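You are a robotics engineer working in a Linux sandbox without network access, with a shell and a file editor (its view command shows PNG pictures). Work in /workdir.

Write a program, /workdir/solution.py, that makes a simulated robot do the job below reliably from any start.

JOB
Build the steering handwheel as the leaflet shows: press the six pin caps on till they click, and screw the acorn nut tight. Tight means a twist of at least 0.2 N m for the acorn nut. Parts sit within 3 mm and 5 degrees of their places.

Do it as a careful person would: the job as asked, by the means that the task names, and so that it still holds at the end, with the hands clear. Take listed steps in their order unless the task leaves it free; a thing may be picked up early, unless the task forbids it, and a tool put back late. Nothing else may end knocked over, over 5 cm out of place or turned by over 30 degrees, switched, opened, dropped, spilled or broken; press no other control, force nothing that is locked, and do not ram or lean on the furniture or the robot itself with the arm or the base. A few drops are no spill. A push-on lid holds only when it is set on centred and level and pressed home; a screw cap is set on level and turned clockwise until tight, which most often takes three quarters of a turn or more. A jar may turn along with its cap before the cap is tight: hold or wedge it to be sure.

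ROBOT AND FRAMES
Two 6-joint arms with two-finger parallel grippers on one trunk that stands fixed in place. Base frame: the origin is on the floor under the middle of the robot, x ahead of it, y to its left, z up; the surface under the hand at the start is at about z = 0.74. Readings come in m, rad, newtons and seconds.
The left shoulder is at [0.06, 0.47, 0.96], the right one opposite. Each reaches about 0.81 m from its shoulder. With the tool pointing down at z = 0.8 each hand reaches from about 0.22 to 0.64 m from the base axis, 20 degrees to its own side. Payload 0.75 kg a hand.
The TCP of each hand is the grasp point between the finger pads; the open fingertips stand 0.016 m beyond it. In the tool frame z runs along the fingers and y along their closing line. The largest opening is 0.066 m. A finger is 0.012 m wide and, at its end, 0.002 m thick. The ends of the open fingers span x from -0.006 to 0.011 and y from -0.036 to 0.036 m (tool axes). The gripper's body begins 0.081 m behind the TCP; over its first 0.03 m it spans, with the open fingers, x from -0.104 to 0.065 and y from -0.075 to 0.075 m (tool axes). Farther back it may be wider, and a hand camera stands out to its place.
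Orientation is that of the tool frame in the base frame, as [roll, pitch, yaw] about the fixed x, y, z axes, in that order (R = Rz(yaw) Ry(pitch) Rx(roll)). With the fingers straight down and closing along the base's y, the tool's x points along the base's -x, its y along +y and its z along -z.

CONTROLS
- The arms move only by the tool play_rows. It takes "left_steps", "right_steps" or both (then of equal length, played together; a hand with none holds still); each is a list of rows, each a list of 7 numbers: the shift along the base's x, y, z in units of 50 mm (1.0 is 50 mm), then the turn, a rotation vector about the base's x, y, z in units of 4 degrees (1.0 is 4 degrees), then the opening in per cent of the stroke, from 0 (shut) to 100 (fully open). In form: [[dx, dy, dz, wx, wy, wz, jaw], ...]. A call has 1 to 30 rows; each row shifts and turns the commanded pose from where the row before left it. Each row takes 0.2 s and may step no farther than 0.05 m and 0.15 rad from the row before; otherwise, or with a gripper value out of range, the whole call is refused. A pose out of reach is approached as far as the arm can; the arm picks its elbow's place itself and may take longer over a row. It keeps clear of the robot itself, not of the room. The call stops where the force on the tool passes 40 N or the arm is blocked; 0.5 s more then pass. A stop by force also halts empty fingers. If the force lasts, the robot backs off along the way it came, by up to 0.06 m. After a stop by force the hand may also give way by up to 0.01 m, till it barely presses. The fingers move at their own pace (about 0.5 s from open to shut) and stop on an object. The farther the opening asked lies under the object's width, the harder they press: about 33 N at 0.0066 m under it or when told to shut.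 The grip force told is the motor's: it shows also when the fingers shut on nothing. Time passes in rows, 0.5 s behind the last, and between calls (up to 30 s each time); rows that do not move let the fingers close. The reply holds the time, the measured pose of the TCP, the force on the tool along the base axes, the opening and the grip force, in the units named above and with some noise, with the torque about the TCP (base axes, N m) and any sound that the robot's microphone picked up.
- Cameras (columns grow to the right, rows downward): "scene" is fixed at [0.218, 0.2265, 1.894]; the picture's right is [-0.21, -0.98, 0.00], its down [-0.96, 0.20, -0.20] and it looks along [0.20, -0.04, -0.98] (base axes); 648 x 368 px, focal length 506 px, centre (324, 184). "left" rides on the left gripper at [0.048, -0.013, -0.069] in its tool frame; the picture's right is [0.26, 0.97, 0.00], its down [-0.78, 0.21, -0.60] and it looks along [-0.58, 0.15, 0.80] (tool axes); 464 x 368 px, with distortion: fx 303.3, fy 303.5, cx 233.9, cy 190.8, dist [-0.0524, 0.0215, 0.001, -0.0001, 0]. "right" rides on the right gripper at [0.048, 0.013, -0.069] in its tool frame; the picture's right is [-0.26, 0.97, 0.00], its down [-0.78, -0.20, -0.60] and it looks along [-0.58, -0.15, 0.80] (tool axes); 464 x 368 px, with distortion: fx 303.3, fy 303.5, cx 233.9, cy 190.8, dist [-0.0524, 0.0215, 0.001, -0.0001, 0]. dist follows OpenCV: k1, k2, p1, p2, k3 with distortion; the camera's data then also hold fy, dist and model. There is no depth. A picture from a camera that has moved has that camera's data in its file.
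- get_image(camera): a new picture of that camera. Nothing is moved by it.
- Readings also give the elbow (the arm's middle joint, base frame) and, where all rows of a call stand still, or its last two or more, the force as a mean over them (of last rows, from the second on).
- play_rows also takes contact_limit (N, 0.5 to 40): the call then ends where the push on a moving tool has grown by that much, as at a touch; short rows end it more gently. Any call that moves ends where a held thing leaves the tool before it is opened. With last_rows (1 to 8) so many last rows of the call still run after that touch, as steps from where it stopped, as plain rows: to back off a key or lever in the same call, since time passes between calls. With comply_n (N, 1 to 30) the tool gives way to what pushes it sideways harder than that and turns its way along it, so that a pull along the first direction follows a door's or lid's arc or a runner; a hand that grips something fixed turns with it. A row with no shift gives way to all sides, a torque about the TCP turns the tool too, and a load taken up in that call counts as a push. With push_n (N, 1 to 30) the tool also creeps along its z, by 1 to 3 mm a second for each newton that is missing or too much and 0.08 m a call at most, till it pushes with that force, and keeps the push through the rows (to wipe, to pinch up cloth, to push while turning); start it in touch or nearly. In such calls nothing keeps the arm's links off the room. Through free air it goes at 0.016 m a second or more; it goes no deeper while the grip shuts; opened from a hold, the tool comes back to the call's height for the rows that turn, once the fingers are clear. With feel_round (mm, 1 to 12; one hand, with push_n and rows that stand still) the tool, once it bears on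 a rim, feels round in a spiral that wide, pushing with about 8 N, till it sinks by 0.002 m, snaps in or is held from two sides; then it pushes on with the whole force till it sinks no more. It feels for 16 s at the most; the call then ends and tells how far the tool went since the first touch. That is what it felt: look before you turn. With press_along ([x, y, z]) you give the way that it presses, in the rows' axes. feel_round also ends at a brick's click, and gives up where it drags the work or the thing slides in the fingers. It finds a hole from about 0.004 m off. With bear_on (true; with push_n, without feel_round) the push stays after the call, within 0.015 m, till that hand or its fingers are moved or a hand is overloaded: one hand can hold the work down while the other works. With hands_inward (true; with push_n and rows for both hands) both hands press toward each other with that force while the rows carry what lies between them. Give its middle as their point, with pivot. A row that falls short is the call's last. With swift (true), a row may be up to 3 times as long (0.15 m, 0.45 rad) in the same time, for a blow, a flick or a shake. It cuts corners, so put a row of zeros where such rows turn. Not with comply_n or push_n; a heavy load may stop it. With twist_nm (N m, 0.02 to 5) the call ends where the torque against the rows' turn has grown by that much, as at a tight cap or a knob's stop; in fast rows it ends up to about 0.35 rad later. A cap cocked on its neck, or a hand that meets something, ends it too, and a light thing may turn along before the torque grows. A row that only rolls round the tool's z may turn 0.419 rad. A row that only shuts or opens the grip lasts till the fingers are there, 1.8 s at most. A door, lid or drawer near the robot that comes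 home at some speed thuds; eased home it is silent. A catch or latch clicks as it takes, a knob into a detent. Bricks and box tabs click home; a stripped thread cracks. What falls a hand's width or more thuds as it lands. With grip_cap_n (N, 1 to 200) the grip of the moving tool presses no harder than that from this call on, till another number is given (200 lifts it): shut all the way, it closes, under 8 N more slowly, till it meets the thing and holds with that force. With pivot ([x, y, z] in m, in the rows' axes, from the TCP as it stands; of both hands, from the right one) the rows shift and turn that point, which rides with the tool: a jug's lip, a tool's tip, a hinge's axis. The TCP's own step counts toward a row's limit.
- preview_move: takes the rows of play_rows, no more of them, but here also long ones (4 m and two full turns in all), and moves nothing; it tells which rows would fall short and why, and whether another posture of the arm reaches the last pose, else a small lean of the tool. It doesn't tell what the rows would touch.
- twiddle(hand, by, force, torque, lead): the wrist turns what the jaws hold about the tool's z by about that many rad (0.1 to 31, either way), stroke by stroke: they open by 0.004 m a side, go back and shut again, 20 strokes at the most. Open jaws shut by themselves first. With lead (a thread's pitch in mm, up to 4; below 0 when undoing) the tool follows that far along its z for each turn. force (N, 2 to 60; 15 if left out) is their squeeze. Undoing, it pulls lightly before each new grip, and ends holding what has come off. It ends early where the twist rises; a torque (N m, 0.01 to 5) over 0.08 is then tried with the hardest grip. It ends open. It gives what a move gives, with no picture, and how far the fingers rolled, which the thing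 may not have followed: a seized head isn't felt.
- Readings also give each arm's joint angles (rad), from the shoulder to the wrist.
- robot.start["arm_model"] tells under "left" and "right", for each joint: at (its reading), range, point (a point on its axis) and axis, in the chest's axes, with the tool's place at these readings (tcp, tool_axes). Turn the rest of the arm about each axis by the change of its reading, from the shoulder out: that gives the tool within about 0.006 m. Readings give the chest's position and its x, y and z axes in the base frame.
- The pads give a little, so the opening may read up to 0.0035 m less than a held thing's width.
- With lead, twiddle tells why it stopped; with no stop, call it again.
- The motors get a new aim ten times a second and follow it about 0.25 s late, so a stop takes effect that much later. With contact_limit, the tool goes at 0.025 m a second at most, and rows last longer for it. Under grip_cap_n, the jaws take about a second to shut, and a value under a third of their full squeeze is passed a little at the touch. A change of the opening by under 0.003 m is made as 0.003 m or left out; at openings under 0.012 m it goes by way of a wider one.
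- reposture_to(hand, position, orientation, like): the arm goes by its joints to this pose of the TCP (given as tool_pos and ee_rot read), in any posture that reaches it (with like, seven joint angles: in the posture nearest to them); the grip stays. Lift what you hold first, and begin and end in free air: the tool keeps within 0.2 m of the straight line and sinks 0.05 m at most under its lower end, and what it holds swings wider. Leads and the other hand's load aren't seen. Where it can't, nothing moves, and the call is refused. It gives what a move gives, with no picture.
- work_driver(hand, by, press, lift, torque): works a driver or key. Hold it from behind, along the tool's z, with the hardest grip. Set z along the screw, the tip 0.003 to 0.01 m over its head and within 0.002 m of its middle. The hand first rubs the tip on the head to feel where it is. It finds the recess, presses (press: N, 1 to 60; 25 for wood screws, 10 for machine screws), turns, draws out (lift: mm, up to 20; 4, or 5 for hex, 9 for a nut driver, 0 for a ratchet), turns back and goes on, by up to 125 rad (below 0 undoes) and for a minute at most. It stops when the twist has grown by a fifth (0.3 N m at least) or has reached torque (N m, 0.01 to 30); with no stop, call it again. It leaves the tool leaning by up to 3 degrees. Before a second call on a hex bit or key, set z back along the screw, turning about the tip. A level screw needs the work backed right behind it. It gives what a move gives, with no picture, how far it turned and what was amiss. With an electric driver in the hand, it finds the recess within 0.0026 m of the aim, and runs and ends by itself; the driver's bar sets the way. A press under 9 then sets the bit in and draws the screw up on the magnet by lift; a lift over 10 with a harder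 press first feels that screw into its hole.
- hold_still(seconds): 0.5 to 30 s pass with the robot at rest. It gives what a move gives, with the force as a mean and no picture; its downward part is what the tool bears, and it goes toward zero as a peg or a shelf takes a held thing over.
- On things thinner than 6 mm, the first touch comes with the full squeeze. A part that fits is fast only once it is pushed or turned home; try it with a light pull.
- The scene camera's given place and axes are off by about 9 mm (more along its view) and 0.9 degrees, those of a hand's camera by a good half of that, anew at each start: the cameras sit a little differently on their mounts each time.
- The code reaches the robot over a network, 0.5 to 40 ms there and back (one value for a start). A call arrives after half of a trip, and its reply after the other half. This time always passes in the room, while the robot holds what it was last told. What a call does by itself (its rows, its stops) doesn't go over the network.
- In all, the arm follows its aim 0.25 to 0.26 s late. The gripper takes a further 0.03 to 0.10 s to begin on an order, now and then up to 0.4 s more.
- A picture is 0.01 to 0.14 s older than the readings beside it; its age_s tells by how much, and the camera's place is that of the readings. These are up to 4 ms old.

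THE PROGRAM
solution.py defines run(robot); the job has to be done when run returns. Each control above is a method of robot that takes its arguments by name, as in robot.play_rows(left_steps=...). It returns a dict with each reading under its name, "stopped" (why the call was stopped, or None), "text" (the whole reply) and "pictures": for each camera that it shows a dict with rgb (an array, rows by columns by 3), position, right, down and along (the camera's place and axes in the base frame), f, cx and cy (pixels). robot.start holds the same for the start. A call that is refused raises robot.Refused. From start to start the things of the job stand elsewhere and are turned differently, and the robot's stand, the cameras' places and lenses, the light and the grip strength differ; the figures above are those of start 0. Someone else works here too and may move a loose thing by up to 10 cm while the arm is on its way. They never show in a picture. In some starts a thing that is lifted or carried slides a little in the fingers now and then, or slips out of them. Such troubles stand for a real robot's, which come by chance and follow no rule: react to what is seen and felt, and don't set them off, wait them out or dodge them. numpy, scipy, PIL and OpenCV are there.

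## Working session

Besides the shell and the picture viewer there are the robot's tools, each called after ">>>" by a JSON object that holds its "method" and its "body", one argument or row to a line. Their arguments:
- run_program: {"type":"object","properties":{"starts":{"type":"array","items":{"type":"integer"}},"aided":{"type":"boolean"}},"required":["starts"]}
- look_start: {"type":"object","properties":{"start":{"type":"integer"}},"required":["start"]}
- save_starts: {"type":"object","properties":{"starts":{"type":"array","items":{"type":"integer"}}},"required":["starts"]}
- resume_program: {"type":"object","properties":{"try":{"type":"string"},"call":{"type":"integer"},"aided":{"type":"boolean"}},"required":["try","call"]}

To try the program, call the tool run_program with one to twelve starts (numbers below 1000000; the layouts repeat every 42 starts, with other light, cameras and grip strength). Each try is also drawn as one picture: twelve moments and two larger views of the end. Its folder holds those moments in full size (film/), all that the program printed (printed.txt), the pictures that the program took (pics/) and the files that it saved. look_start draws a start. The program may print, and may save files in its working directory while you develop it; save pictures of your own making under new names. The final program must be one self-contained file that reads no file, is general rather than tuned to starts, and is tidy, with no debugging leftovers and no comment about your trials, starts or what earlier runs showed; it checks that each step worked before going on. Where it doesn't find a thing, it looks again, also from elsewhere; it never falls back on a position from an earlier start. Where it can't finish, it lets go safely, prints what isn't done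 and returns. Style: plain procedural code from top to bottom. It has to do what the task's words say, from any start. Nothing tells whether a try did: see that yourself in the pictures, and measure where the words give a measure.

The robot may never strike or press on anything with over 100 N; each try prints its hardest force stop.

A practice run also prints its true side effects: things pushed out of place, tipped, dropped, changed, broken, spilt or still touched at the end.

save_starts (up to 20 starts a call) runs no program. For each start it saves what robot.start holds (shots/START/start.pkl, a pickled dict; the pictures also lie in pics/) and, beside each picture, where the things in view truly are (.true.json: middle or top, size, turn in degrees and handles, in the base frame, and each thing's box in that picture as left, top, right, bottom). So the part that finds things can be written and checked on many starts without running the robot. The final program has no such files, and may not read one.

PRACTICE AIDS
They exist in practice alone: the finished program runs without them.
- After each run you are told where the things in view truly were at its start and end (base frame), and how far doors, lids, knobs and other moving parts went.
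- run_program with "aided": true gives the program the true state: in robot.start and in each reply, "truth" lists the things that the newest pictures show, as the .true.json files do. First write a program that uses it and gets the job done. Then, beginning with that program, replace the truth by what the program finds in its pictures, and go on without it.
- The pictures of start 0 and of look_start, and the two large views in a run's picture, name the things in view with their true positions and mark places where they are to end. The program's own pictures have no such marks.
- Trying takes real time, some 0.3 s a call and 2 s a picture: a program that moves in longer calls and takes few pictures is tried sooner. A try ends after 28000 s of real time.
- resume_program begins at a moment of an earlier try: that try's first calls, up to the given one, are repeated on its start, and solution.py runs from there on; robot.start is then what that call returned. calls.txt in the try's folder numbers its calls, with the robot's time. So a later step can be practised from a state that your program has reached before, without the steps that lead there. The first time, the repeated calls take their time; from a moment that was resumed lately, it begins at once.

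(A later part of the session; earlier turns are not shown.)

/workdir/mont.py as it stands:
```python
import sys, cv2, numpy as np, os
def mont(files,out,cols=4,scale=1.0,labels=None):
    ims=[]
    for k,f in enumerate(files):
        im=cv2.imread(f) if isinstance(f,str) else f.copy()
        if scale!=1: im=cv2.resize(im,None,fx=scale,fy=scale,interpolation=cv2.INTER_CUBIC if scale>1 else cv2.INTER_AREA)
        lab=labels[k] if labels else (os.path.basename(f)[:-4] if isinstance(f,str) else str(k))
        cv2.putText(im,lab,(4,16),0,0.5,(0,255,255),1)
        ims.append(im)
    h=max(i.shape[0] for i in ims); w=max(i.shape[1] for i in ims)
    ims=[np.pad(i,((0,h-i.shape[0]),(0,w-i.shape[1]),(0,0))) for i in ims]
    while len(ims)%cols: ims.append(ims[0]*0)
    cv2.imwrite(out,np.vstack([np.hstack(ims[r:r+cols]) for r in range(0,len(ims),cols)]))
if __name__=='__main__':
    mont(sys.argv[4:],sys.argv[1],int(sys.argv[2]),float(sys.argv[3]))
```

View /workdir/tmp/a.png

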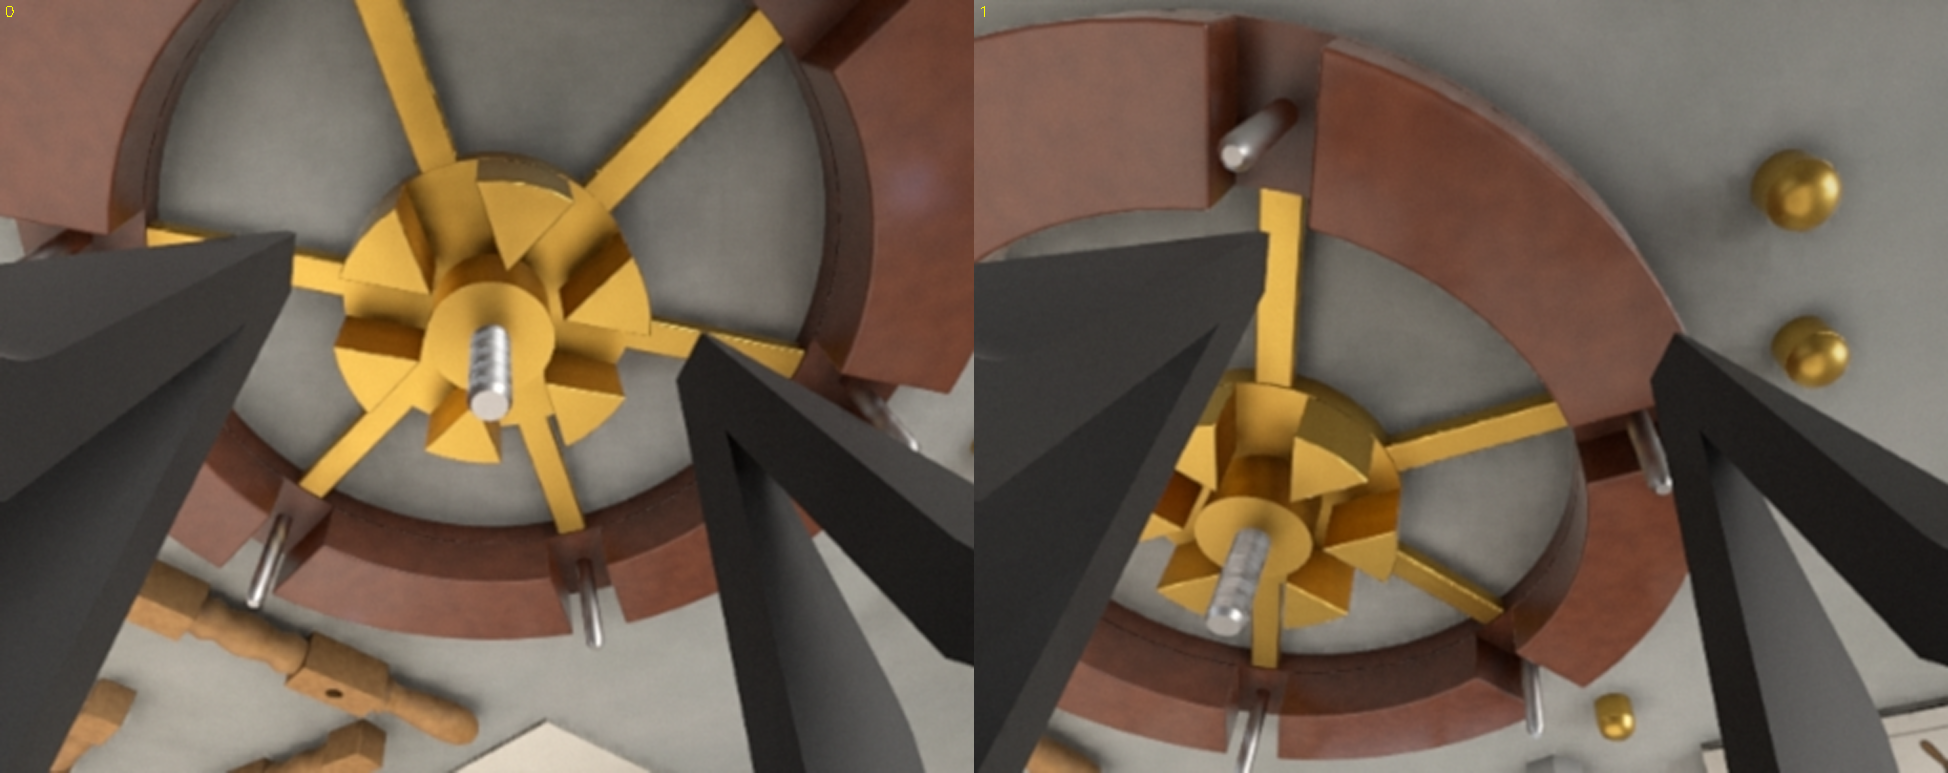

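```bash
mkdir -p /workdir/dev; cd /workdir/dev; cat > ex.py <<'E'
"""exploration helpers"""
import numpy as np, cv2, json, pickle
from scipy.spatial.transform import Rotation as Rot
def T_of(R,p):
    T=np.eye(4); T[:3,:3]=R; T[:3,3]=p; return T
def inv(T):
    return T_of(T[:3,:3].T,-T[:3,:3].T@T[:3,3])
def tw(v):
    return T_of(Rot.from_rotvec(v[3:6]).as_matrix(),v[:3])
def untw(T):
    return np.r_[T[:3,3],Rot.from_matrix(T[:3,:3]).as_rotvec()]
def ap(T,P): return P@T[:3,:3].T+T[:3,3]
def planar(x,y,yaw,z=0.74): return tw(np.array([x,y,z,0,0,yaw]))
def prep(pic):
    K=np.array([[pic['f'],0,pic['cx']],[0,pic.get('fy',pic['f']),pic['cy']],[0,0,1.]])
    rgb=pic['rgb']
    if 'dist' in pic: rgb=cv2.undistort(rgb,K,np.array(pic['dist'],float))
    R=np.array([pic['right'],pic['down'],pic['along']]).T
    u,_,vt=np.linalg.svd(R)
    return dict(K=K,rgb=rgb,T=T_of(u@vt,pic['position']),img=cv2.GaussianBlur(rgb.astype(np.float32),(0,0),0.7))
def load(f):
    d=json.load(open(f[:-4]+'.json')); d['rgb']=cv2.imread(f)[:,:,::-1].copy(); return prep(d)
def proj(K,P): 
    z=np.maximum(P[...,2:],1e-3)
    return P[...,:2]/z*[K[0,0],K[1,1]]+K[:2,2]
def ortho(v,T,z,c,half,res):
    n=int(2*half/res); g=(np.arange(n)-n/2+.5)*res
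    X,Y=np.meshgrid(c[0]+g,c[1]-g)
    uv=proj(v['K'],ap(inv(T),np.dstack([X,Y,np.full_like(X,z)]))).astype(np.float32)
    return cv2.remap(v['rgb'],uv[...,0],uv[...,1],cv2.INTER_CUBIC)
def line(a,b,n):
    a,b=np.array(a,float),np.array(b,float); s=(np.arange(n)+.5)/n
    return np.hstack([a+s[:,None]*(b-a),np.tile((b-a)/np.linalg.norm(b-a),(n,1))])
def arc(r,z,a0,a1,n,c=(0,0)):
    a=a0+(np.arange(n)+.5)/n*(a1-a0)
    return np.c_[c[0]+r*np.cos(a),c[1]+r*np.sin(a),np.full(n,z),-np.sin(a),np.cos(a),np.zeros(n)]
def six(E):
    out=[]
    for k in range(6):
        R=Rot.from_euler('z',k*60,degrees=True).as_matrix(); out.append(np.hstack([E[:,:3]@R.T,E[:,3:]@R.T]))
    return np.vstack(out)
def rod(c,r,z0,z1,n,eye):
    d=eye[:2]-c; rho=np.linalg.norm(d); a0=np.arctan2(d[1],d[0]); da=np.arccos(min(1,r/rho))
    return np.vstack([line([c[0]+r*np.cos(a),c[1]+r*np.sin(a),z0],[c[0]+r*np.cos(a),c[1]+r*np.sin(a),z1],n) for a in(a0-da,a0+da)])
def visible(E,eye,solid):
    d=eye-E[:,:3]; d/=np.linalg.norm(d,axis=1)[:,None]
    s=np.r_[np.arange(0.001,0.012,0.001),np.arange(0.012,0.1,0.0025)]
    return ~solid(E[:,None,:3]+s[None,:,None]*d[:,None]).any(1)
def search(v,uv,n,L):
    s=np.arange(-L-1,L+1.01,0.5); t=np.c_[-n[:,1],n[:,0]]
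    prof=0
    for k in(-1.5,0,1.5):
        q=(uv[:,None]+s[None,:,None]*n[:,None]+k*t[:,None]).astype(np.float32)
        prof=prof+cv2.remap(v['img'],q[...,0],q[...,1],cv2.INTER_LINEAR,borderMode=cv2.BORDER_REPLICATE)/3
    g=np.linalg.norm(prof[:,2:]-prof[:,:-2],axis=2); s=s[1:-1]
    pk=(g[:,1:-1]>=g[:,:-2])&(g[:,1:-1]>g[:,2:])
    sc=pk*np.sqrt(g[:,1:-1])*np.exp(-0.5*(s[1:-1]/(0.7*L))**2)
    j=sc.argmax(1)+1; i=np.arange(len(j))
    a,b,c=g[i,j-1],g[i,j],g[i,j+1]
    off=s[j]+0.25*(a-c)/np.minimum(a-2*b+c,-1e-6)
    return off,np.where(sc.max(1)>0,b,0)
def measure(v,Tco,model,par,L):
    eye=inv(Tco)[:3,3]; E,solid=model(par,eye)
    P=ap(Tco,E[:,:3]); uv=proj(v['K'],P); t=proj(v['K'],ap(Tco,E[:,:3]+1e-4*E[:,3:]))-uv
    t/=np.linalg.norm(t,axis=1)[:,None]+1e-12; n=np.c_[-t[:,1],t[:,0]]
    h,w=v['img'].shape[:2]
    ok=(P[:,2]>0.02)&(uv[:,0]>4)&(uv[:,0]<w-5)&(uv[:,1]>4)&(uv[:,1]<h-5)
    idx=np.flatnonzero(ok); idx=idx[visible(E[idx],eye,solid)]
    if 'mask' in v: idx=idx[v['mask'][uv[idx,1].astype(int),uv[idx,0].astype(int)]==0]
    off,g=search(v,uv[idx],n[idx],L); k=g>4
    return idx[k],(uv[idx]+off[:,None]*n[idx])[k],n[idx][k],g[k],uv[idx]
def resid(v,Tco,model,par,m):
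    E,_=model(par,inv(Tco)[:3,3])
    return ((proj(v['K'],ap(Tco,E[m[0],:3]))-m[1])*m[2]).sum(1)
def fit(v,Tco,model,par,Ls=(12,12,8,8,5,5,3,3,2)):
    for L in Ls:
        m=measure(v,Tco,model,par,L)
        E,_=model(par,inv(Tco)[:3,3]); X=E[m[0],:3]
        for it in range(4):
            f=lambda T:((proj(v['K'],ap(T,X))-m[1])*m[2]).sum(1)
            r=f(Tco); J=np.stack([(f(Tco@tw(np.eye(6)[k]*1e-6))-r)/1e-6 for k in range(6)],1)
            w=np.minimum(m[3]/15,1)/(1+(r/(0.25*L))**2)**2
            H=J.T@(J*w[:,None])+np.diag([1e4]*3+[1e3]*3)
            Tco=Tco@tw(-np.linalg.solve(H,J.T@(w*r)))
    return Tco,np.mean(np.abs(r)<0.7),len(r)
def draw(v,Tco,model,par,sc=2):
    im=cv2.resize(v['rgb'][:,:,::-1],None,fx=sc,fy=sc,interpolation=cv2.INTER_CUBIC)
    for u in measure(v,Tco,model,par,2)[4]: cv2.circle(im,tuple(np.round((u+.5)*sc-.5).astype(int)),1,(0,255,0),-1)
    return im
FR=dict(ri=.089,H=.028,hw=.0105,fl=.010,rp=.107,pr=.003,pt=.046,hr=.038,hh=.028,hf=.010,hhw=.0105,br=.014,bh=.028,sr=.005,st=.0535,rw=.004,rh=.010,ro=.125)
def frame(p,eye):
    g=type('g',(),p); E=[]; S=np.pi/3
    for r in(g.ri,g.ro):
        a=np.arcsin(g.hw/r); E+=[arc(r,g.H,a,S-a,24),arc(r,0,0,S,16),arc(r,g.fl,-a,a,4)]
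    xi,xo=np.sqrt(g.ri**2-g.hw**2),np.sqrt(g.ro**2-g.hw**2); xh=np.sqrt(g.hr**2-g.hhw**2)
    for s in(-1,1):
        E+=[line([xi,s*g.hw,g.H],[xo,s*g.hw,g.H],12),line([xi,s*g.hw,g.fl],[xo,s*g.hw,g.fl],6),line([xi,s*g.hw,g.fl],[xi,s*g.hw,g.H],5),line([xo,s*g.hw,g.fl],[xo,s*g.hw,g.H],5)]
        E+=[line([g.hr,s*g.rw,g.rh],[g.ri,s*g.rw,g.rh],12),line([g.hhw*3**.5,s*g.hhw,g.hh],[xh,s*g.hhw,g.hh],7),line([xh,s*g.hhw,g.hf],[xh,s*g.hhw,g.hh],5),line([g.hhw*3**.5,s*g.hhw,g.hf],[xh,s*g.hhw,g.hf],4)]
    a=np.arcsin(g.hhw/g.hr); E+=[arc(g.hr,g.hh,a,S-a,7),arc(g.hr,g.hf,-a,a,6),arc(g.br,g.bh,0,S,5),arc(g.sr-.001,g.st,0,S,3),arc(g.pr-.001,g.pt,0,2*np.pi,8,(g.rp,0))]
    E=[six(np.vstack(E)),rod(np.zeros(2),g.sr,g.bh+.002,g.st-.002,10,eye)]
    E+=[rod(g.rp*np.array([np.cos(k*S),np.sin(k*S)]),g.pr,g.fl+.004,g.pt-.003,10,eye) for k in range(6)]
    def solid(P):
        r=np.hypot(P[...,0],P[...,1]); a=(np.arctan2(P[...,1],P[...,0])+S/2)%S-S/2; x,y,z=r*np.cos(a),np.abs(r*np.sin(a)),P[...,2]
        return ((r>g.ri)&(r<g.ro)&(z<np.where(y>g.hw,g.H,g.fl)))|((r<g.hr)&(z<np.where(y>g.hhw,g.hh,g.hf)))|((r<g.br)&(z<g.bh))|((r<g.sr-2e-4)&(z<g.st))|((np.hypot(x-g.rp,y)<g.pr-2e-4)&(z<g.pt))|((r<g.ri)&(y<g.rw)&(z<g.rh))
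    return np.vstack(E),solid
def dark(v):
    m=(v['img'].max(2)<75)&(v['img'].max(2)-v['img'].min(2)<12)
    m=cv2.morphologyEx(m.astype(np.uint8),cv2.MORPH_OPEN,np.ones((7,7)))
    return cv2.dilate(m,np.ones((7,7)))
E
cat > t1.py <<'E'
from ex import *
import sys; sys.path.insert(0,'..')
from mont import mont
ims=[]
for n in ['024','026','028','030','033','000']:
    v=load(f'../runs/004_start0/pics/{n}_left.png'); v['mask']=dark(v)
    Tco=inv(v['T'])@planar(.475,.12,-np.pi/2)
    ims.append(draw(v,Tco,frame,FR,1.4))
mont(ims,'../tmp/a.png',3)
E
python3 t1.py
```

```text
(no output)
```

View /workdir/tmp/a.png

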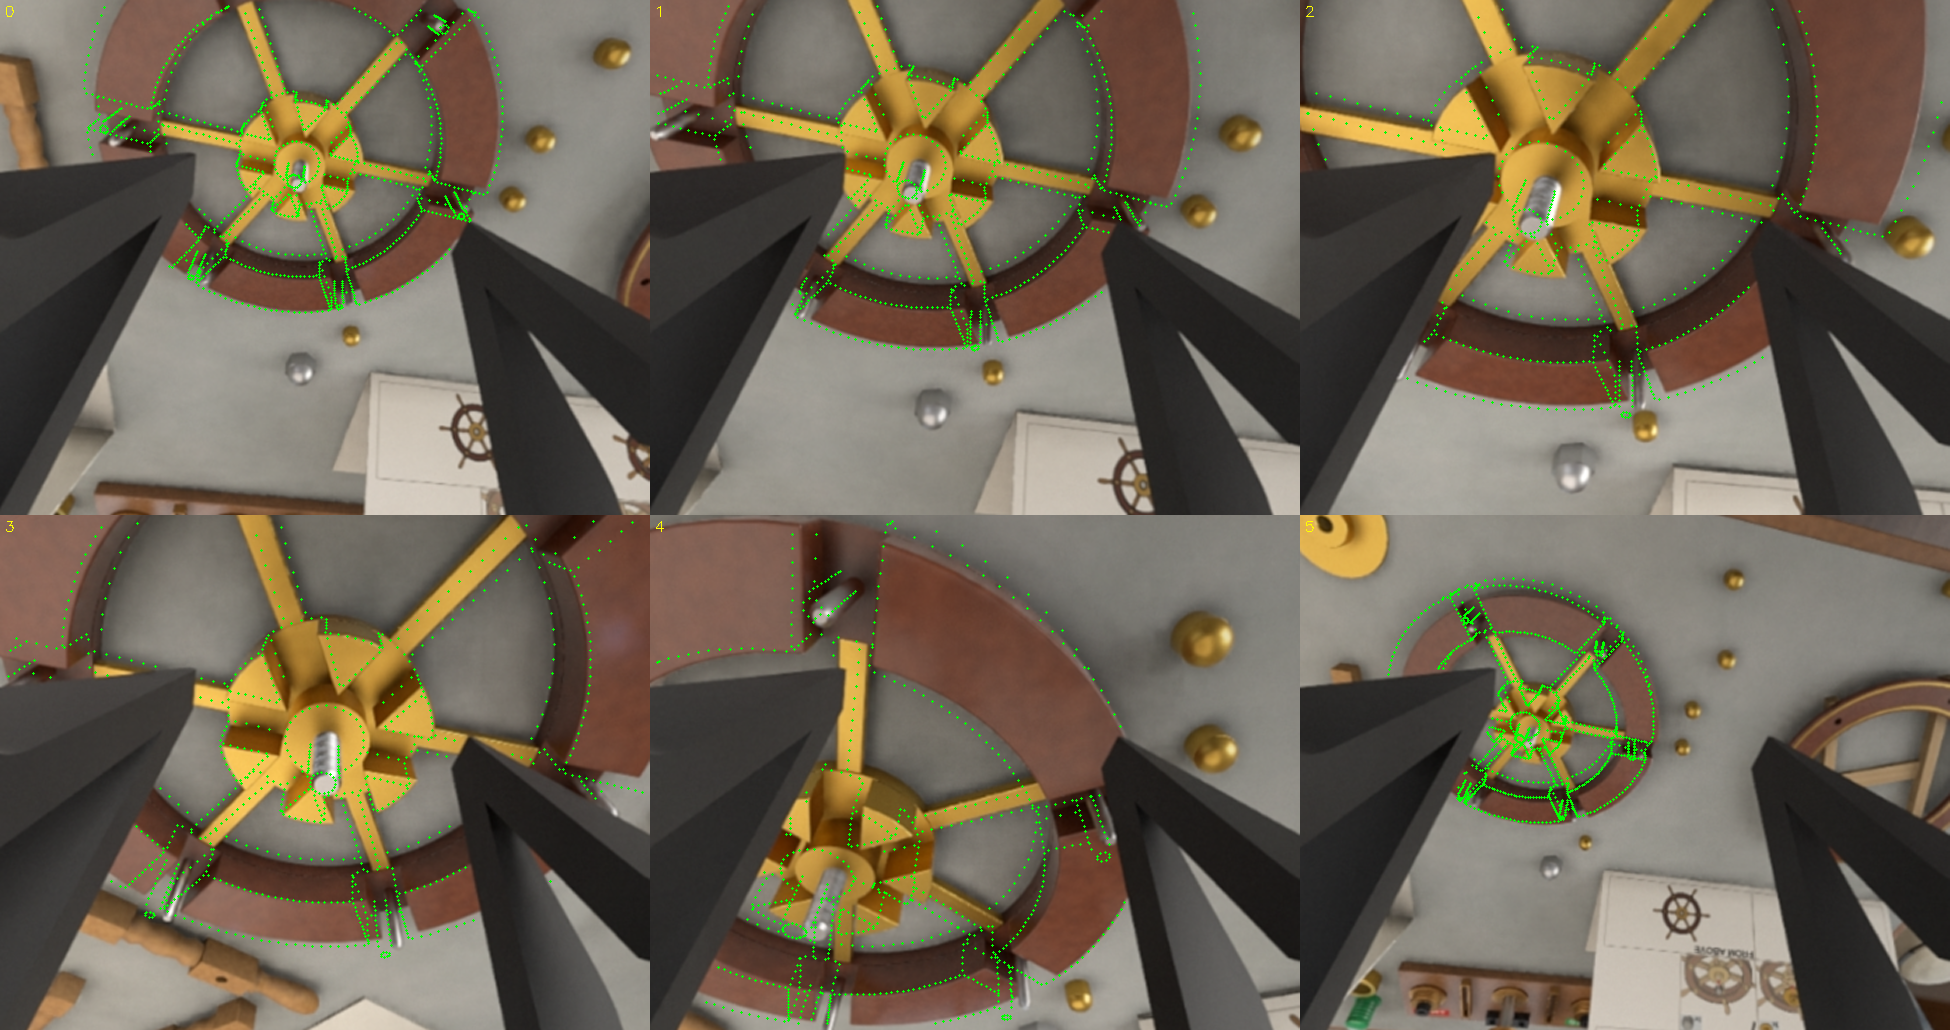

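```bash
cd /workdir/dev; cat >> ex.py <<'E'
def bundle(vs,Ts,model,par,free,Ls=(4,3,3,2,2,2),verbose=True):
    par=dict(par); Ts=list(Ts)
    for L in Ls:
        ms=[measure(v,T,model,par,L) for v,T in zip(vs,Ts)]
        for it in range(2):
            n=len(free); N=n+6*len(vs); H=np.eye(N)*1e3; b=np.zeros(N); rs=[]
            for i,(v,T,m) in enumerate(zip(vs,Ts,ms)):
                r=resid(v,T,model,par,m); rs.append(r)
                J=np.stack([(resid(v,T,model,{**par,k:par[k]+1e-6},m)-r)/1e-6 for k in free]+[(resid(v,T@tw(np.eye(6)[k]*1e-6),model,par,m)-r)/1e-6 for k in range(6)],1)
                w=np.minimum(m[3]/15,1)/(1+(r/(0.35*L))**2)**2
                ix=np.r_[np.arange(n),n+6*i+np.arange(6)]
                H[np.ix_(ix,ix)]+=J.T@(J*w[:,None]); b[ix]+=J.T@(w*r)
            d=-np.linalg.solve(H,b)
            for k,x in zip(free,d): par[k]+=x
            Ts=[T@tw(d[n+6*i:n+6*i+6]) for i,T in enumerate(Ts)]
    if verbose:
        sd=np.sqrt(np.diag(np.linalg.inv(H)))*0.4
        print('median |r|',np.median(np.abs(np.concatenate(rs))),{k:'%.2f+-%.2f'%(par[k]*1e3,s*1e3) for k,s in zip(free,sd)})
    return par,Ts
E
cat > t1.py <<'E'
from ex import *
import sys; sys.path.insert(0,'..')
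from mont import mont
ims=[];vs=[];Ts=[]
W=planar(.475,.12,-np.pi/2)
for n in ['024','026','028','030','033','000']:
    v=load(f'../runs/004_start0/pics/{n}_left.png'); v['mask']=dark(v)
    Tco=inv(v['T'])@W@tw(np.array([0,0,0,0,0,np.radians(-3)]))
    Tco,q,n=fit(v,Tco,frame,FR,(20,20,20,12,12,12,8,8,5,5,3,3,2)); print(q,n)
    vs.append(v);Ts.append(Tco)
par,Ts=bundle(vs,Ts,frame,FR,[k for k in FR if k!='ro'],(6,6,5,4,3,3,2,2,2))
for v,T in zip(vs,Ts):
    Tt=W@inv(T); print(np.round((Tt[:3,3]-v['T'][:3,3])*1e3,1),np.round(np.degrees(Rot.from_matrix(Tt[:3,:3]@v['T'][:3,:3].T).as_rotvec()),2))
    ims.append(draw(v,T,frame,par,1.4))
mont(ims,'../tmp/a.png',3)
E
time python3 t1.py
```

```text
0.48758465011286684 886
0.46544428772919605 709
0.5616883116883117 308
0.4816053511705686 598
0.5469924812030075 532
0.48296007789678674 1027
median |r| 0.22847070123545965 {'ri': '92.30+-0.02', 'H': '25.59+-0.05', 'hw': '9.66+-0.02', 'fl': '7.97+-0.08', 'rp': '108.74+-0.03', 'pr': '2.87+-0.02', 'pt': '43.36+-0.09', 'hr': '39.93+-0.02', 'hh': '25.53+-0.06', 'hf': '8.03+-0.08', 'hhw': '9.58+-0.02', 'br': '16.09+-0.03', 'bh': '25.48+-0.08', 'sr': '4.98+-0.02', 'st': '53.55+-0.08', 'rw': '4.55+-0.01', 'rh': '6.39+-0.07'}
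[-3.6 -0.1  5.2] [ 0.6   0.3  -2.97]
[-3.4  0.4  5.5] [ 0.56  0.32 -3.03]
[-4.1 -2.8  5.6] [0.46 0.48 0.07]
[-0.6  3.   4.9] [ 0.97 -0.16 -3.05]
[-1.7  2.5  5. ] [ 0.7   0.21 -3.22]
[-4.9 -0.8  5.4] [ 0.6   0.11 -2.88]
real	0m4.736s
user	0m4.840s
sys	0m0.104s
```

View /workdir/tmp/a.png

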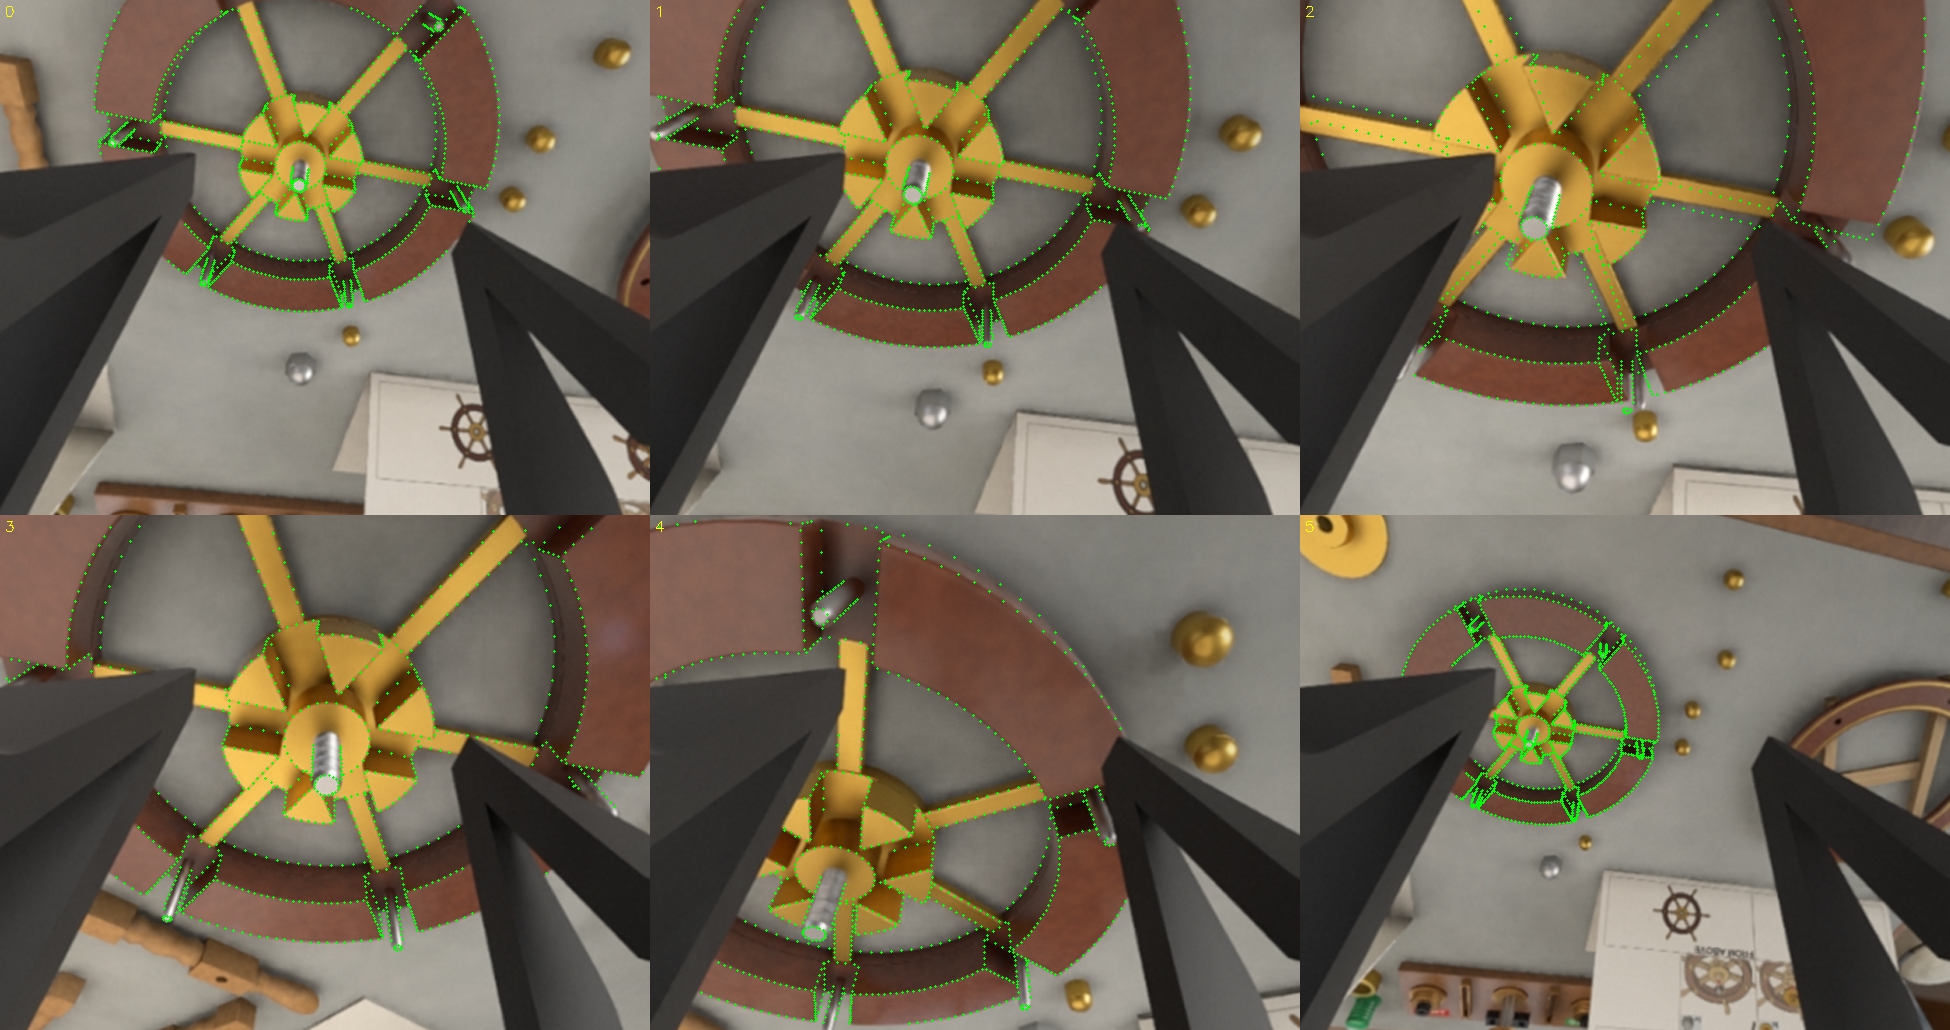

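```bash
cd /workdir/dev; cat >> ex.py <<'E'
J6=[0,1,3,4,5,6]
def arm(start,h):
    m=start['arm_model'][h]; c=np.array(start['chest position'])
    ax=np.array(m['axis'])[J6]; ax/=np.linalg.norm(ax,axis=1)[:,None]
    u,_,vt=np.linalg.svd(np.array(m['tool_axes']).T)
    return dict(q0=np.array(m['at'])[J6],ax=ax,pt=np.array(m['point'])[J6]+c,lim=np.array(m['range'])[J6],T0=T_of(u@vt,np.array(m['tcp'])+c))
def fk(a,q):
    T=np.eye(4); ax=[];pt=[]
    for w,p,d in zip(a['ax'],a['pt'],q-a['q0']):
        ax.append(T[:3,:3]@w); pt.append(ap(T,p))
        R=cv2.Rodrigues(w*d)[0]; T=T@T_of(R,p-R@p)
    T=T@a['T0']; ax=np.array(ax)
    return T,np.vstack([np.cross(ax,T[:3,3]-np.array(pt)).T,ax.T])
def diff(A,B): return np.r_[A[:3,3]-B[:3,3],cv2.Rodrigues(A[:3,:3]@B[:3,:3].T)[0].ravel()]
def ik(a,T,q):
    q=q.copy(); W=np.array([1,1,1,.2,.2,.2])
    for i in range(60):
        F,J=fk(a,q); e=diff(T,F)*W; J=J*W[:,None]
        if np.linalg.norm(e)<1e-6: break
        d=np.linalg.solve(J.T@J+1e-6*np.eye(6),J.T@e); d*=min(1,0.3/np.abs(d).max())
        q=np.clip(q+d,a['lim'][:,0],a['lim'][:,1]); q[2]=max(q[2],0.25)
    return q,np.linalg.norm(e)
def tool(r,h): return T_of(Rot.from_euler('xyz',r[h+'_ee_rot']).as_matrix(),r[h+'_tool_pos'])
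def down(p,yaw,pitch=0,roll=0):
    return T_of(Rot.from_euler('ZYX',[yaw,pitch,roll],degrees=True).as_matrix()@np.diag([-1.,1,-1]),p)
def rig(robot):
    S=dict(robot=robot,r=robot.start,log=[])
    for h in('left','right'):
        a=arm(robot.start,h); S[h]=dict(a=a,cmd=a['T0'].copy(),q=a['q0'].copy(),jaw=100)
    return S
def go(S,h,T,jaw=None,step=0.03,hold=0,quiet=True,**kw):
    A=S[h]; d=diff(T,A['cmd'])
    if jaw is not None: A['jaw']=jaw
    n=int(max(1,np.ceil(np.linalg.norm(d[:3])/step),np.ceil(np.linalg.norm(d[3:])/0.14)))
    rows=[list(d[:3]/n/0.05)+list(np.degrees(d[3:])/n/4)+[A['jaw']]]*n+[[0]*6+[A['jaw']]]*hold
    r=S['robot'].play_rows(**{h+'_steps':rows},**kw); A['cmd']=T.copy(); S['r']=r
    A['q']=np.array(r[h+'_joint angles'])[J6]
    e=diff(tool(r,h),T)
    if not quiet or r['stopped']: print(h,'t',r['time'],'cmd',np.round(T[:3,3],4),'err',np.round(e[:3]*1e3,1),np.round(np.degrees(e[3:]),2),r[h+'_ft_force'],r[h+'_torque'],r[h+'_width'],r[h+'_gripper_force'],r['stopped'],r.get('sound',''))
    return r
def snap(S,c,tag=''):
    r=S['robot'].get_image(camera=c)
    S['log'].append(dict(tag=tag,cam=c,pic=r['pictures'][c],truth=r.get('truth'),r={k:v for k,v in S['r'].items() if k not in('pictures','text')},cmd={h:S[h]['cmd'].copy() for h in('left','right')}))
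    return r
def things(r,name): return [t for t in r['truth'] if t['name']==name]
E
cat > ../solution.py <<'E'
import sys; sys.path.insert(0,'/workdir/dev')
from ex import *
def run(robot):
    S=rig(robot); rng=np.random.default_rng(1)
    print(type(robot.start['truth']), str(robot.start['truth'])[:300])
    tr=robot.start['truth']
    F=np.array([t for t in (tr['things'] if isinstance(tr,dict) else tr) if t['name']=='wheel frame'][0]['centre'])
    for h,s in(('left',1),('right',-1)):
        go(S,h,down([0.3,s*0.4,1.0],0))
    for h,s in(('left',1),('right',-1)):
        A=S[h]; n=0
        for jaw in (100,60,30,0,100):
            go(S,h,A['cmd'],jaw,hold=3); snap(S,h,'jaw')
        for k in range(3000):
            yaw=rng.uniform(-130,130); pitch=rng.choice([0,0,rng.uniform(-20,30)]); roll=rng.choice([0,0,rng.uniform(-15,15)])
            T=down([0,0,0],yaw,pitch,roll); look=T[:3,:3]@np.array([-0.58,0.15*s,0.8])
            z=rng.uniform(0.83,0.98); p=F+np.r_[rng.uniform(-.07,.07,2),0]+look*(z-F[2])/look[2]
            T[:3,3]=p
            q,e=ik(A['a'],T,A['q'])
            if e>1e-4 or q[2]<0.45 or p[0]>0.56 or p[0]<0.2 or np.abs(q[3])>1.2 or abs(q[5])>2.9: continue
            if np.linalg.norm(diff(T,A['cmd'])[3:])>2.2: continue
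            go(S,h,T); snap(S,h,'frame'); n+=1
            if n==18: break
        go(S,h,down(np.r_[A['cmd'][:2,3],1.0],0))
        go(S,h,down([0.3,s*0.4,1.0],0))
    pickle.dump(dict(log=S['log'],start=robot.start),open('log.pkl','wb'))
E
```

```text
(no output)
```

>>> {"method": "run_program", "body": {
  "starts": [1,8,9,19],
  "aided": true
}}

```text
start 1: the program ran to its end; ended at 102 s after 98 calls; force stops 0; side effects: none; picture: runs/005_start1/film.png
truly, at the start (base frame, m): wheel frame middle [0.475, -0.08, 0.767], turned -90.0 degrees; wheel spoke middle [0.385, -0.423, 0.749], turned -89.0 degrees; wheel spoke middle [0.301, -0.405, 0.749], turned 82.0 degrees; wheel spoke middle [0.42, -0.446, 0.749], turned -90.0 degrees; wheel spoke middle [0.48, -0.377, 0.749], turned -88.0 degrees; wheel spoke middle [0.537, -0.372, 0.749], turned -92.0 degrees; wheel spoke middle [0.593, -0.418, 0.749], turned -81.0 degrees; face ring middle [0.496, 0.237, 0.758], turned -89.0 degrees; hub plate middle [0.322, -0.262, 0.748], turned -91.0 degrees; pin cap middle [0.464, 0.082, 0.748], turned 47.0 degrees; pin cap middle [0.453, 0.439, 0.748], turned -80.0 degrees; pin cap middle [0.327, 0.333, 0.748], turned -135.0 degrees; pin cap middle [0.322, 0.438, 0.748], turned 44.0 degrees; pin cap middle [0.323, 0.214, 0.748], turned 68.0 degrees; pin cap middle [0.307, -0.047, 0.748], turned -30.0 degrees; acorn nut middle [0.315, 0.066, 0.753], turned -111.0 degrees
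truly, at the end (base frame, m): wheel frame middle [0.475, -0.08, 0.767], turned -90.0 degrees; wheel spoke middle [0.385, -0.423, 0.749], turned -89.0 degrees; wheel spoke middle [0.301, -0.405, 0.749], turned 82.0 degrees; wheel spoke middle [0.42, -0.446, 0.749], turned -90.0 degrees; wheel spoke middle [0.48, -0.377, 0.749], turned -88.0 degrees; wheel spoke middle [0.537, -0.372, 0.749], turned -92.0 degrees; wheel spoke middle [0.593, -0.418, 0.749], turned -81.0 degrees; face ring middle [0.496, 0.237, 0.758], turned -89.0 degrees; hub plate middle [0.322, -0.262, 0.748], turned -91.0 degrees; pin cap middle [0.464, 0.082, 0.748], turned 47.0 degrees; pin cap middle [0.453, 0.439, 0.748], turned -80.0 degrees; pin cap middle [0.327, 0.333, 0.748], turned -135.0 degrees; pin cap middle [0.322, 0.438, 0.748], turned 44.0 degrees; pin cap middle [0.323, 0.214, 0.748], turned 68.0 degrees; pin cap middle [0.307, -0.047, 0.748], turned -30.0 degrees; acorn nut middle [0.315, 0.066, 0.753], turned -111.0 degrees
<class 'list'> [{'name': 'wheel frame', 'centre': [0.475, -0.08, 0.767], 'size': [0.25, 0.247, 0.054], 'yaw': -90.0, 'tilt': 0, 'foot_top_z': [0.74, 0.793]}, {'name': 'wheel spoke', 'centre': [0.385, -0.423, 0.749], 'size': [0.167, 0.018, 0.018], 'yaw': -89.0, 'tilt': 0, 'foot_top_z': [0.74, 0.758]}, {'name': 'whe

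start 8: the program ran to its end; ended at 100 s after 98 calls; force stops 0; side effects: none; picture: runs/005_start8/film.png
truly, at the start (base frame, m): wheel frame middle [0.53, -0.04, 0.767], turned -88.0 degrees; wheel spoke middle [0.315, -0.352, 0.749], turned 91.0 degrees; wheel spoke middle [0.4, -0.423, 0.749], turned 117.0 degrees; wheel spoke middle [0.477, -0.364, 0.749], turned -90.0 degrees; wheel spoke middle [0.523, -0.359, 0.749], turned -97.0 degrees; wheel spoke middle [0.632, -0.355, 0.749], turned -79.0 degrees; wheel spoke middle [0.581, -0.205, 0.749], turned 172.0 degrees; face ring middle [0.546, 0.284, 0.758], turned -92.0 degrees; hub plate middle [0.393, -0.239, 0.748], turned 82.0 degrees; pin cap middle [0.337, 0.221, 0.748], turned -143.0 degrees; pin cap middle [0.341, 0.429, 0.748], turned 155.0 degrees; pin cap middle [0.355, 0.358, 0.748], turned -180.0 degrees; pin cap middle [0.36, 0.098, 0.748], turned -73.0 degrees; pin cap middle [0.351, 0.052, 0.748], turned 150.0 degrees; pin cap middle [0.348, -0.132, 0.748], turned -108.0 degrees; acorn nut middle [0.356, -0.034, 0.753], turned 173.0 degrees
truly, at the end (base frame, m): wheel frame middle [0.53, -0.04, 0.767], turned -88.0 degrees; wheel spoke middle [0.315, -0.352, 0.749], turned 91.0 degrees; wheel spoke middle [0.4, -0.423, 0.749], turned 117.0 degrees; wheel spoke middle [0.477, -0.364, 0.749], turned -90.0 degrees; wheel spoke middle [0.523, -0.359, 0.749], turned -97.0 degrees; wheel spoke middle [0.632, -0.355, 0.749], turned -79.0 degrees; wheel spoke middle [0.581, -0.205, 0.749], turned 172.0 degrees; face ring middle [0.546, 0.284, 0.758], turned -92.0 degrees; hub plate middle [0.393, -0.239, 0.748], turned 82.0 degrees; pin cap middle [0.337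, 0.221, 0.748], turned -143.0 degrees; pin cap middle [0.341, 0.429, 0.748], turned 155.0 degrees; pin cap middle [0.355, 0.358, 0.748], turned -180.0 degrees; pin cap middle [0.36, 0.098, 0.748], turned -73.0 degrees; pin cap middle [0.351, 0.052, 0.748], turned 150.0 degrees; pin cap middle [0.348, -0.132, 0.748], turned -108.0 degrees; acorn nut middle [0.356, -0.034, 0.753], turned 173.0 degrees
<class 'list'> [{'name': 'wheel frame', 'centre': [0.53, -0.04, 0.767], 'size': [0.25, 0.247, 0.054], 'yaw': -88.0, 'tilt': 0, 'foot_top_z': [0.74, 0.793]}, {'name': 'wheel spoke', 'centre': [0.315, -0.352, 0.749], 'size': [0.167, 0.018, 0.018], 'yaw': 91.0, 'tilt': 0, 'foot_top_z': [0.74, 0.758]}, {'name': 'wheel

start 9: the program ran to its end; ended at 96 s after 98 calls; force stops 0; side effects: none; picture: runs/005_start9/film.png
truly, at the start (base frame, m): wheel frame middle [0.525, 0.02, 0.767], turned -90.0 degrees; wheel spoke middle [0.39, -0.327, 0.749], turned -76.0 degrees; wheel spoke middle [0.457, -0.321, 0.749], turned -85.0 degrees; wheel spoke middle [0.508, -0.287, 0.749], turned 91.0 degrees; wheel spoke middle [0.552, -0.347, 0.749], turned -96.0 degrees; wheel spoke middle [0.597, -0.308, 0.749], turned -91.0 degrees; wheel spoke middle [0.636, -0.236, 0.749], turned -92.0 degrees; face ring middle [0.54, 0.355, 0.758], turned -90.0 degrees; hub plate middle [0.433, -0.168, 0.748], turned -87.0 degrees; pin cap middle [0.339, 0.39, 0.748], turned -162.0 degrees; pin cap middle [0.472, 0.554, 0.748], turned 56.0 degrees; pin cap middle [0.345, 0.055, 0.748], turned 66.0 degrees; pin cap middle [0.382, 0.203, 0.748], turned -106.0 degrees; pin cap middle [0.454, 0.176, 0.748], turned 89.0 degrees; pin cap middle [0.349, -0.009, 0.748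], turned 80.0 degrees; acorn nut middle [0.57, 0.179, 0.753], turned 21.0 degrees
truly, at the end (base frame, m): wheel frame middle [0.525, 0.02, 0.767], turned -90.0 degrees; wheel spoke middle [0.39, -0.327, 0.749], turned -76.0 degrees; wheel spoke middle [0.457, -0.321, 0.749], turned -85.0 degrees; wheel spoke middle [0.508, -0.287, 0.749], turned 91.0 degrees; wheel spoke middle [0.552, -0.347, 0.749], turned -96.0 degrees; wheel spoke middle [0.597, -0.308, 0.749], turned -91.0 degrees; wheel spoke middle [0.636, -0.236, 0.749], turned -92.0 degrees; face ring middle [0.54, 0.355, 0.758], turned -90.0 degrees; hub plate middle [0.433, -0.168, 0.748], turned -87.0 degrees; pin cap middle [0.339, 0.39, 0.748], turned -162.0 degrees; pin cap middle [0.472, 0.554, 0.748], turned 56.0 degrees; pin cap middle [0.345, 0.055, 0.748], turned 66.0 degrees; pin cap middle [0.382, 0.203, 0.748], turned -106.0 degrees; pin cap middle [0.454, 0.176, 0.748], turned 89.0 degrees; pin cap middle [0.349, -0.009, 0.748], turned 80.0 degrees; acorn nut middle [0.57, 0.179, 0.753], turned 21.0 degrees
<class 'list'> [{'name': 'wheel frame', 'centre': [0.525, 0.02, 0.767], 'size': [0.25, 0.247, 0.054], 'yaw': -90.0, 'tilt': 0, 'foot_top_z': [0.74, 0.793]}, {'name': 'wheel spoke', 'centre': [0.39, -0.327, 0.749], 'size': [0.167, 0.018, 0.018], 'yaw': -76.0, 'tilt': 0, 'foot_top_z': [0.74, 0.758]}, {'name': 'wheel

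start 19: the program ran to its end; ended at 99 s after 98 calls; force stops 0; side effects: none; picture: runs/005_start19/film.png
truly, at the start (base frame, m): wheel frame middle [0.428, -0.017, 0.767], turned -91.0 degrees; wheel spoke middle [0.274, -0.363, 0.749], turned -96.0 degrees; wheel spoke middle [0.344, -0.352, 0.749], turned -93.0 degrees; wheel spoke middle [0.401, -0.372, 0.749], turned -94.0 degrees; wheel spoke middle [0.463, -0.332, 0.749], turned -89.0 degrees; wheel spoke middle [0.521, -0.485, 0.749], turned -88.0 degrees; wheel spoke middle [0.534, -0.303, 0.749], turned 74.0 degrees; face ring middle [0.447, 0.323, 0.758], turned -90.0 degrees; hub plate middle [0.261, -0.206, 0.748], turned 98.0 degrees; pin cap middle [0.292, 0.202, 0.748], turned -114.0 degrees; pin cap middle [0.283, 0.37, 0.748], turned 48.0 degrees; pin cap middle [0.527, 0.153, 0.748], turned -167.0 degrees; pin cap middle [0.24, -0.086, 0.748], turned -147.0 degrees; pin cap middle [0.337, 0.158, 0.748], turned 167.0 degrees; pin cap middle [0.26, 0.128, 0.748], turned 138.0 degrees; acorn nut middle [0.391, -0.185, 0.753], turned -107.0 degrees
truly, at the end (base frame, m): wheel frame middle [0.428, -0.017, 0.767], turned -91.0 degrees; wheel spoke middle [0.274, -0.363, 0.749], turned -96.0 degrees; wheel spoke middle [0.344, -0.352, 0.749], turned -93.0 degrees; wheel spoke middle [0.401, -0.372, 0.749], turned -94.0 degrees; wheel spoke middle [0.463, -0.332, 0.749], turned -89.0 degrees; wheel spoke middle [0.521, -0.485, 0.749], turned -88.0 degrees; wheel spoke middle [0.534, -0.303, 0.749], turned 74.0 degrees; face ring middle [0.447, 0.323, 0.758], turned -90.0 degrees; hub plate middle [0.261, -0.206, 0.748], turned 98.0 degrees; pin cap middle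 [0.292, 0.202, 0.748], turned -114.0 degrees; pin cap middle [0.283, 0.37, 0.748], turned 48.0 degrees; pin cap middle [0.527, 0.153, 0.748], turned -167.0 degrees; pin cap middle [0.24, -0.086, 0.748], turned -147.0 degrees; pin cap middle [0.337, 0.158, 0.748], turned 167.0 degrees; pin cap middle [0.26, 0.128, 0.748], turned 138.0 degrees; acorn nut middle [0.391, -0.185, 0.753], turned -107.0 degrees
<class 'list'> [{'name': 'wheel frame', 'centre': [0.428, -0.017, 0.767], 'size': [0.25, 0.247, 0.054], 'yaw': -91.0, 'tilt': 0, 'foot_top_z': [0.74, 0.793]}, {'name': 'wheel spoke', 'centre': [0.274, -0.363, 0.749], 'size': [0.167, 0.018, 0.018], 'yaw': -96.0, 'tilt': 0, 'foot_top_z': [0.74, 0.758]}, {'name': 'wh
```

```bash
ls /workdir/runs
```

```text
004_start0
005_start1
005_start19
005_start8
005_start9
```

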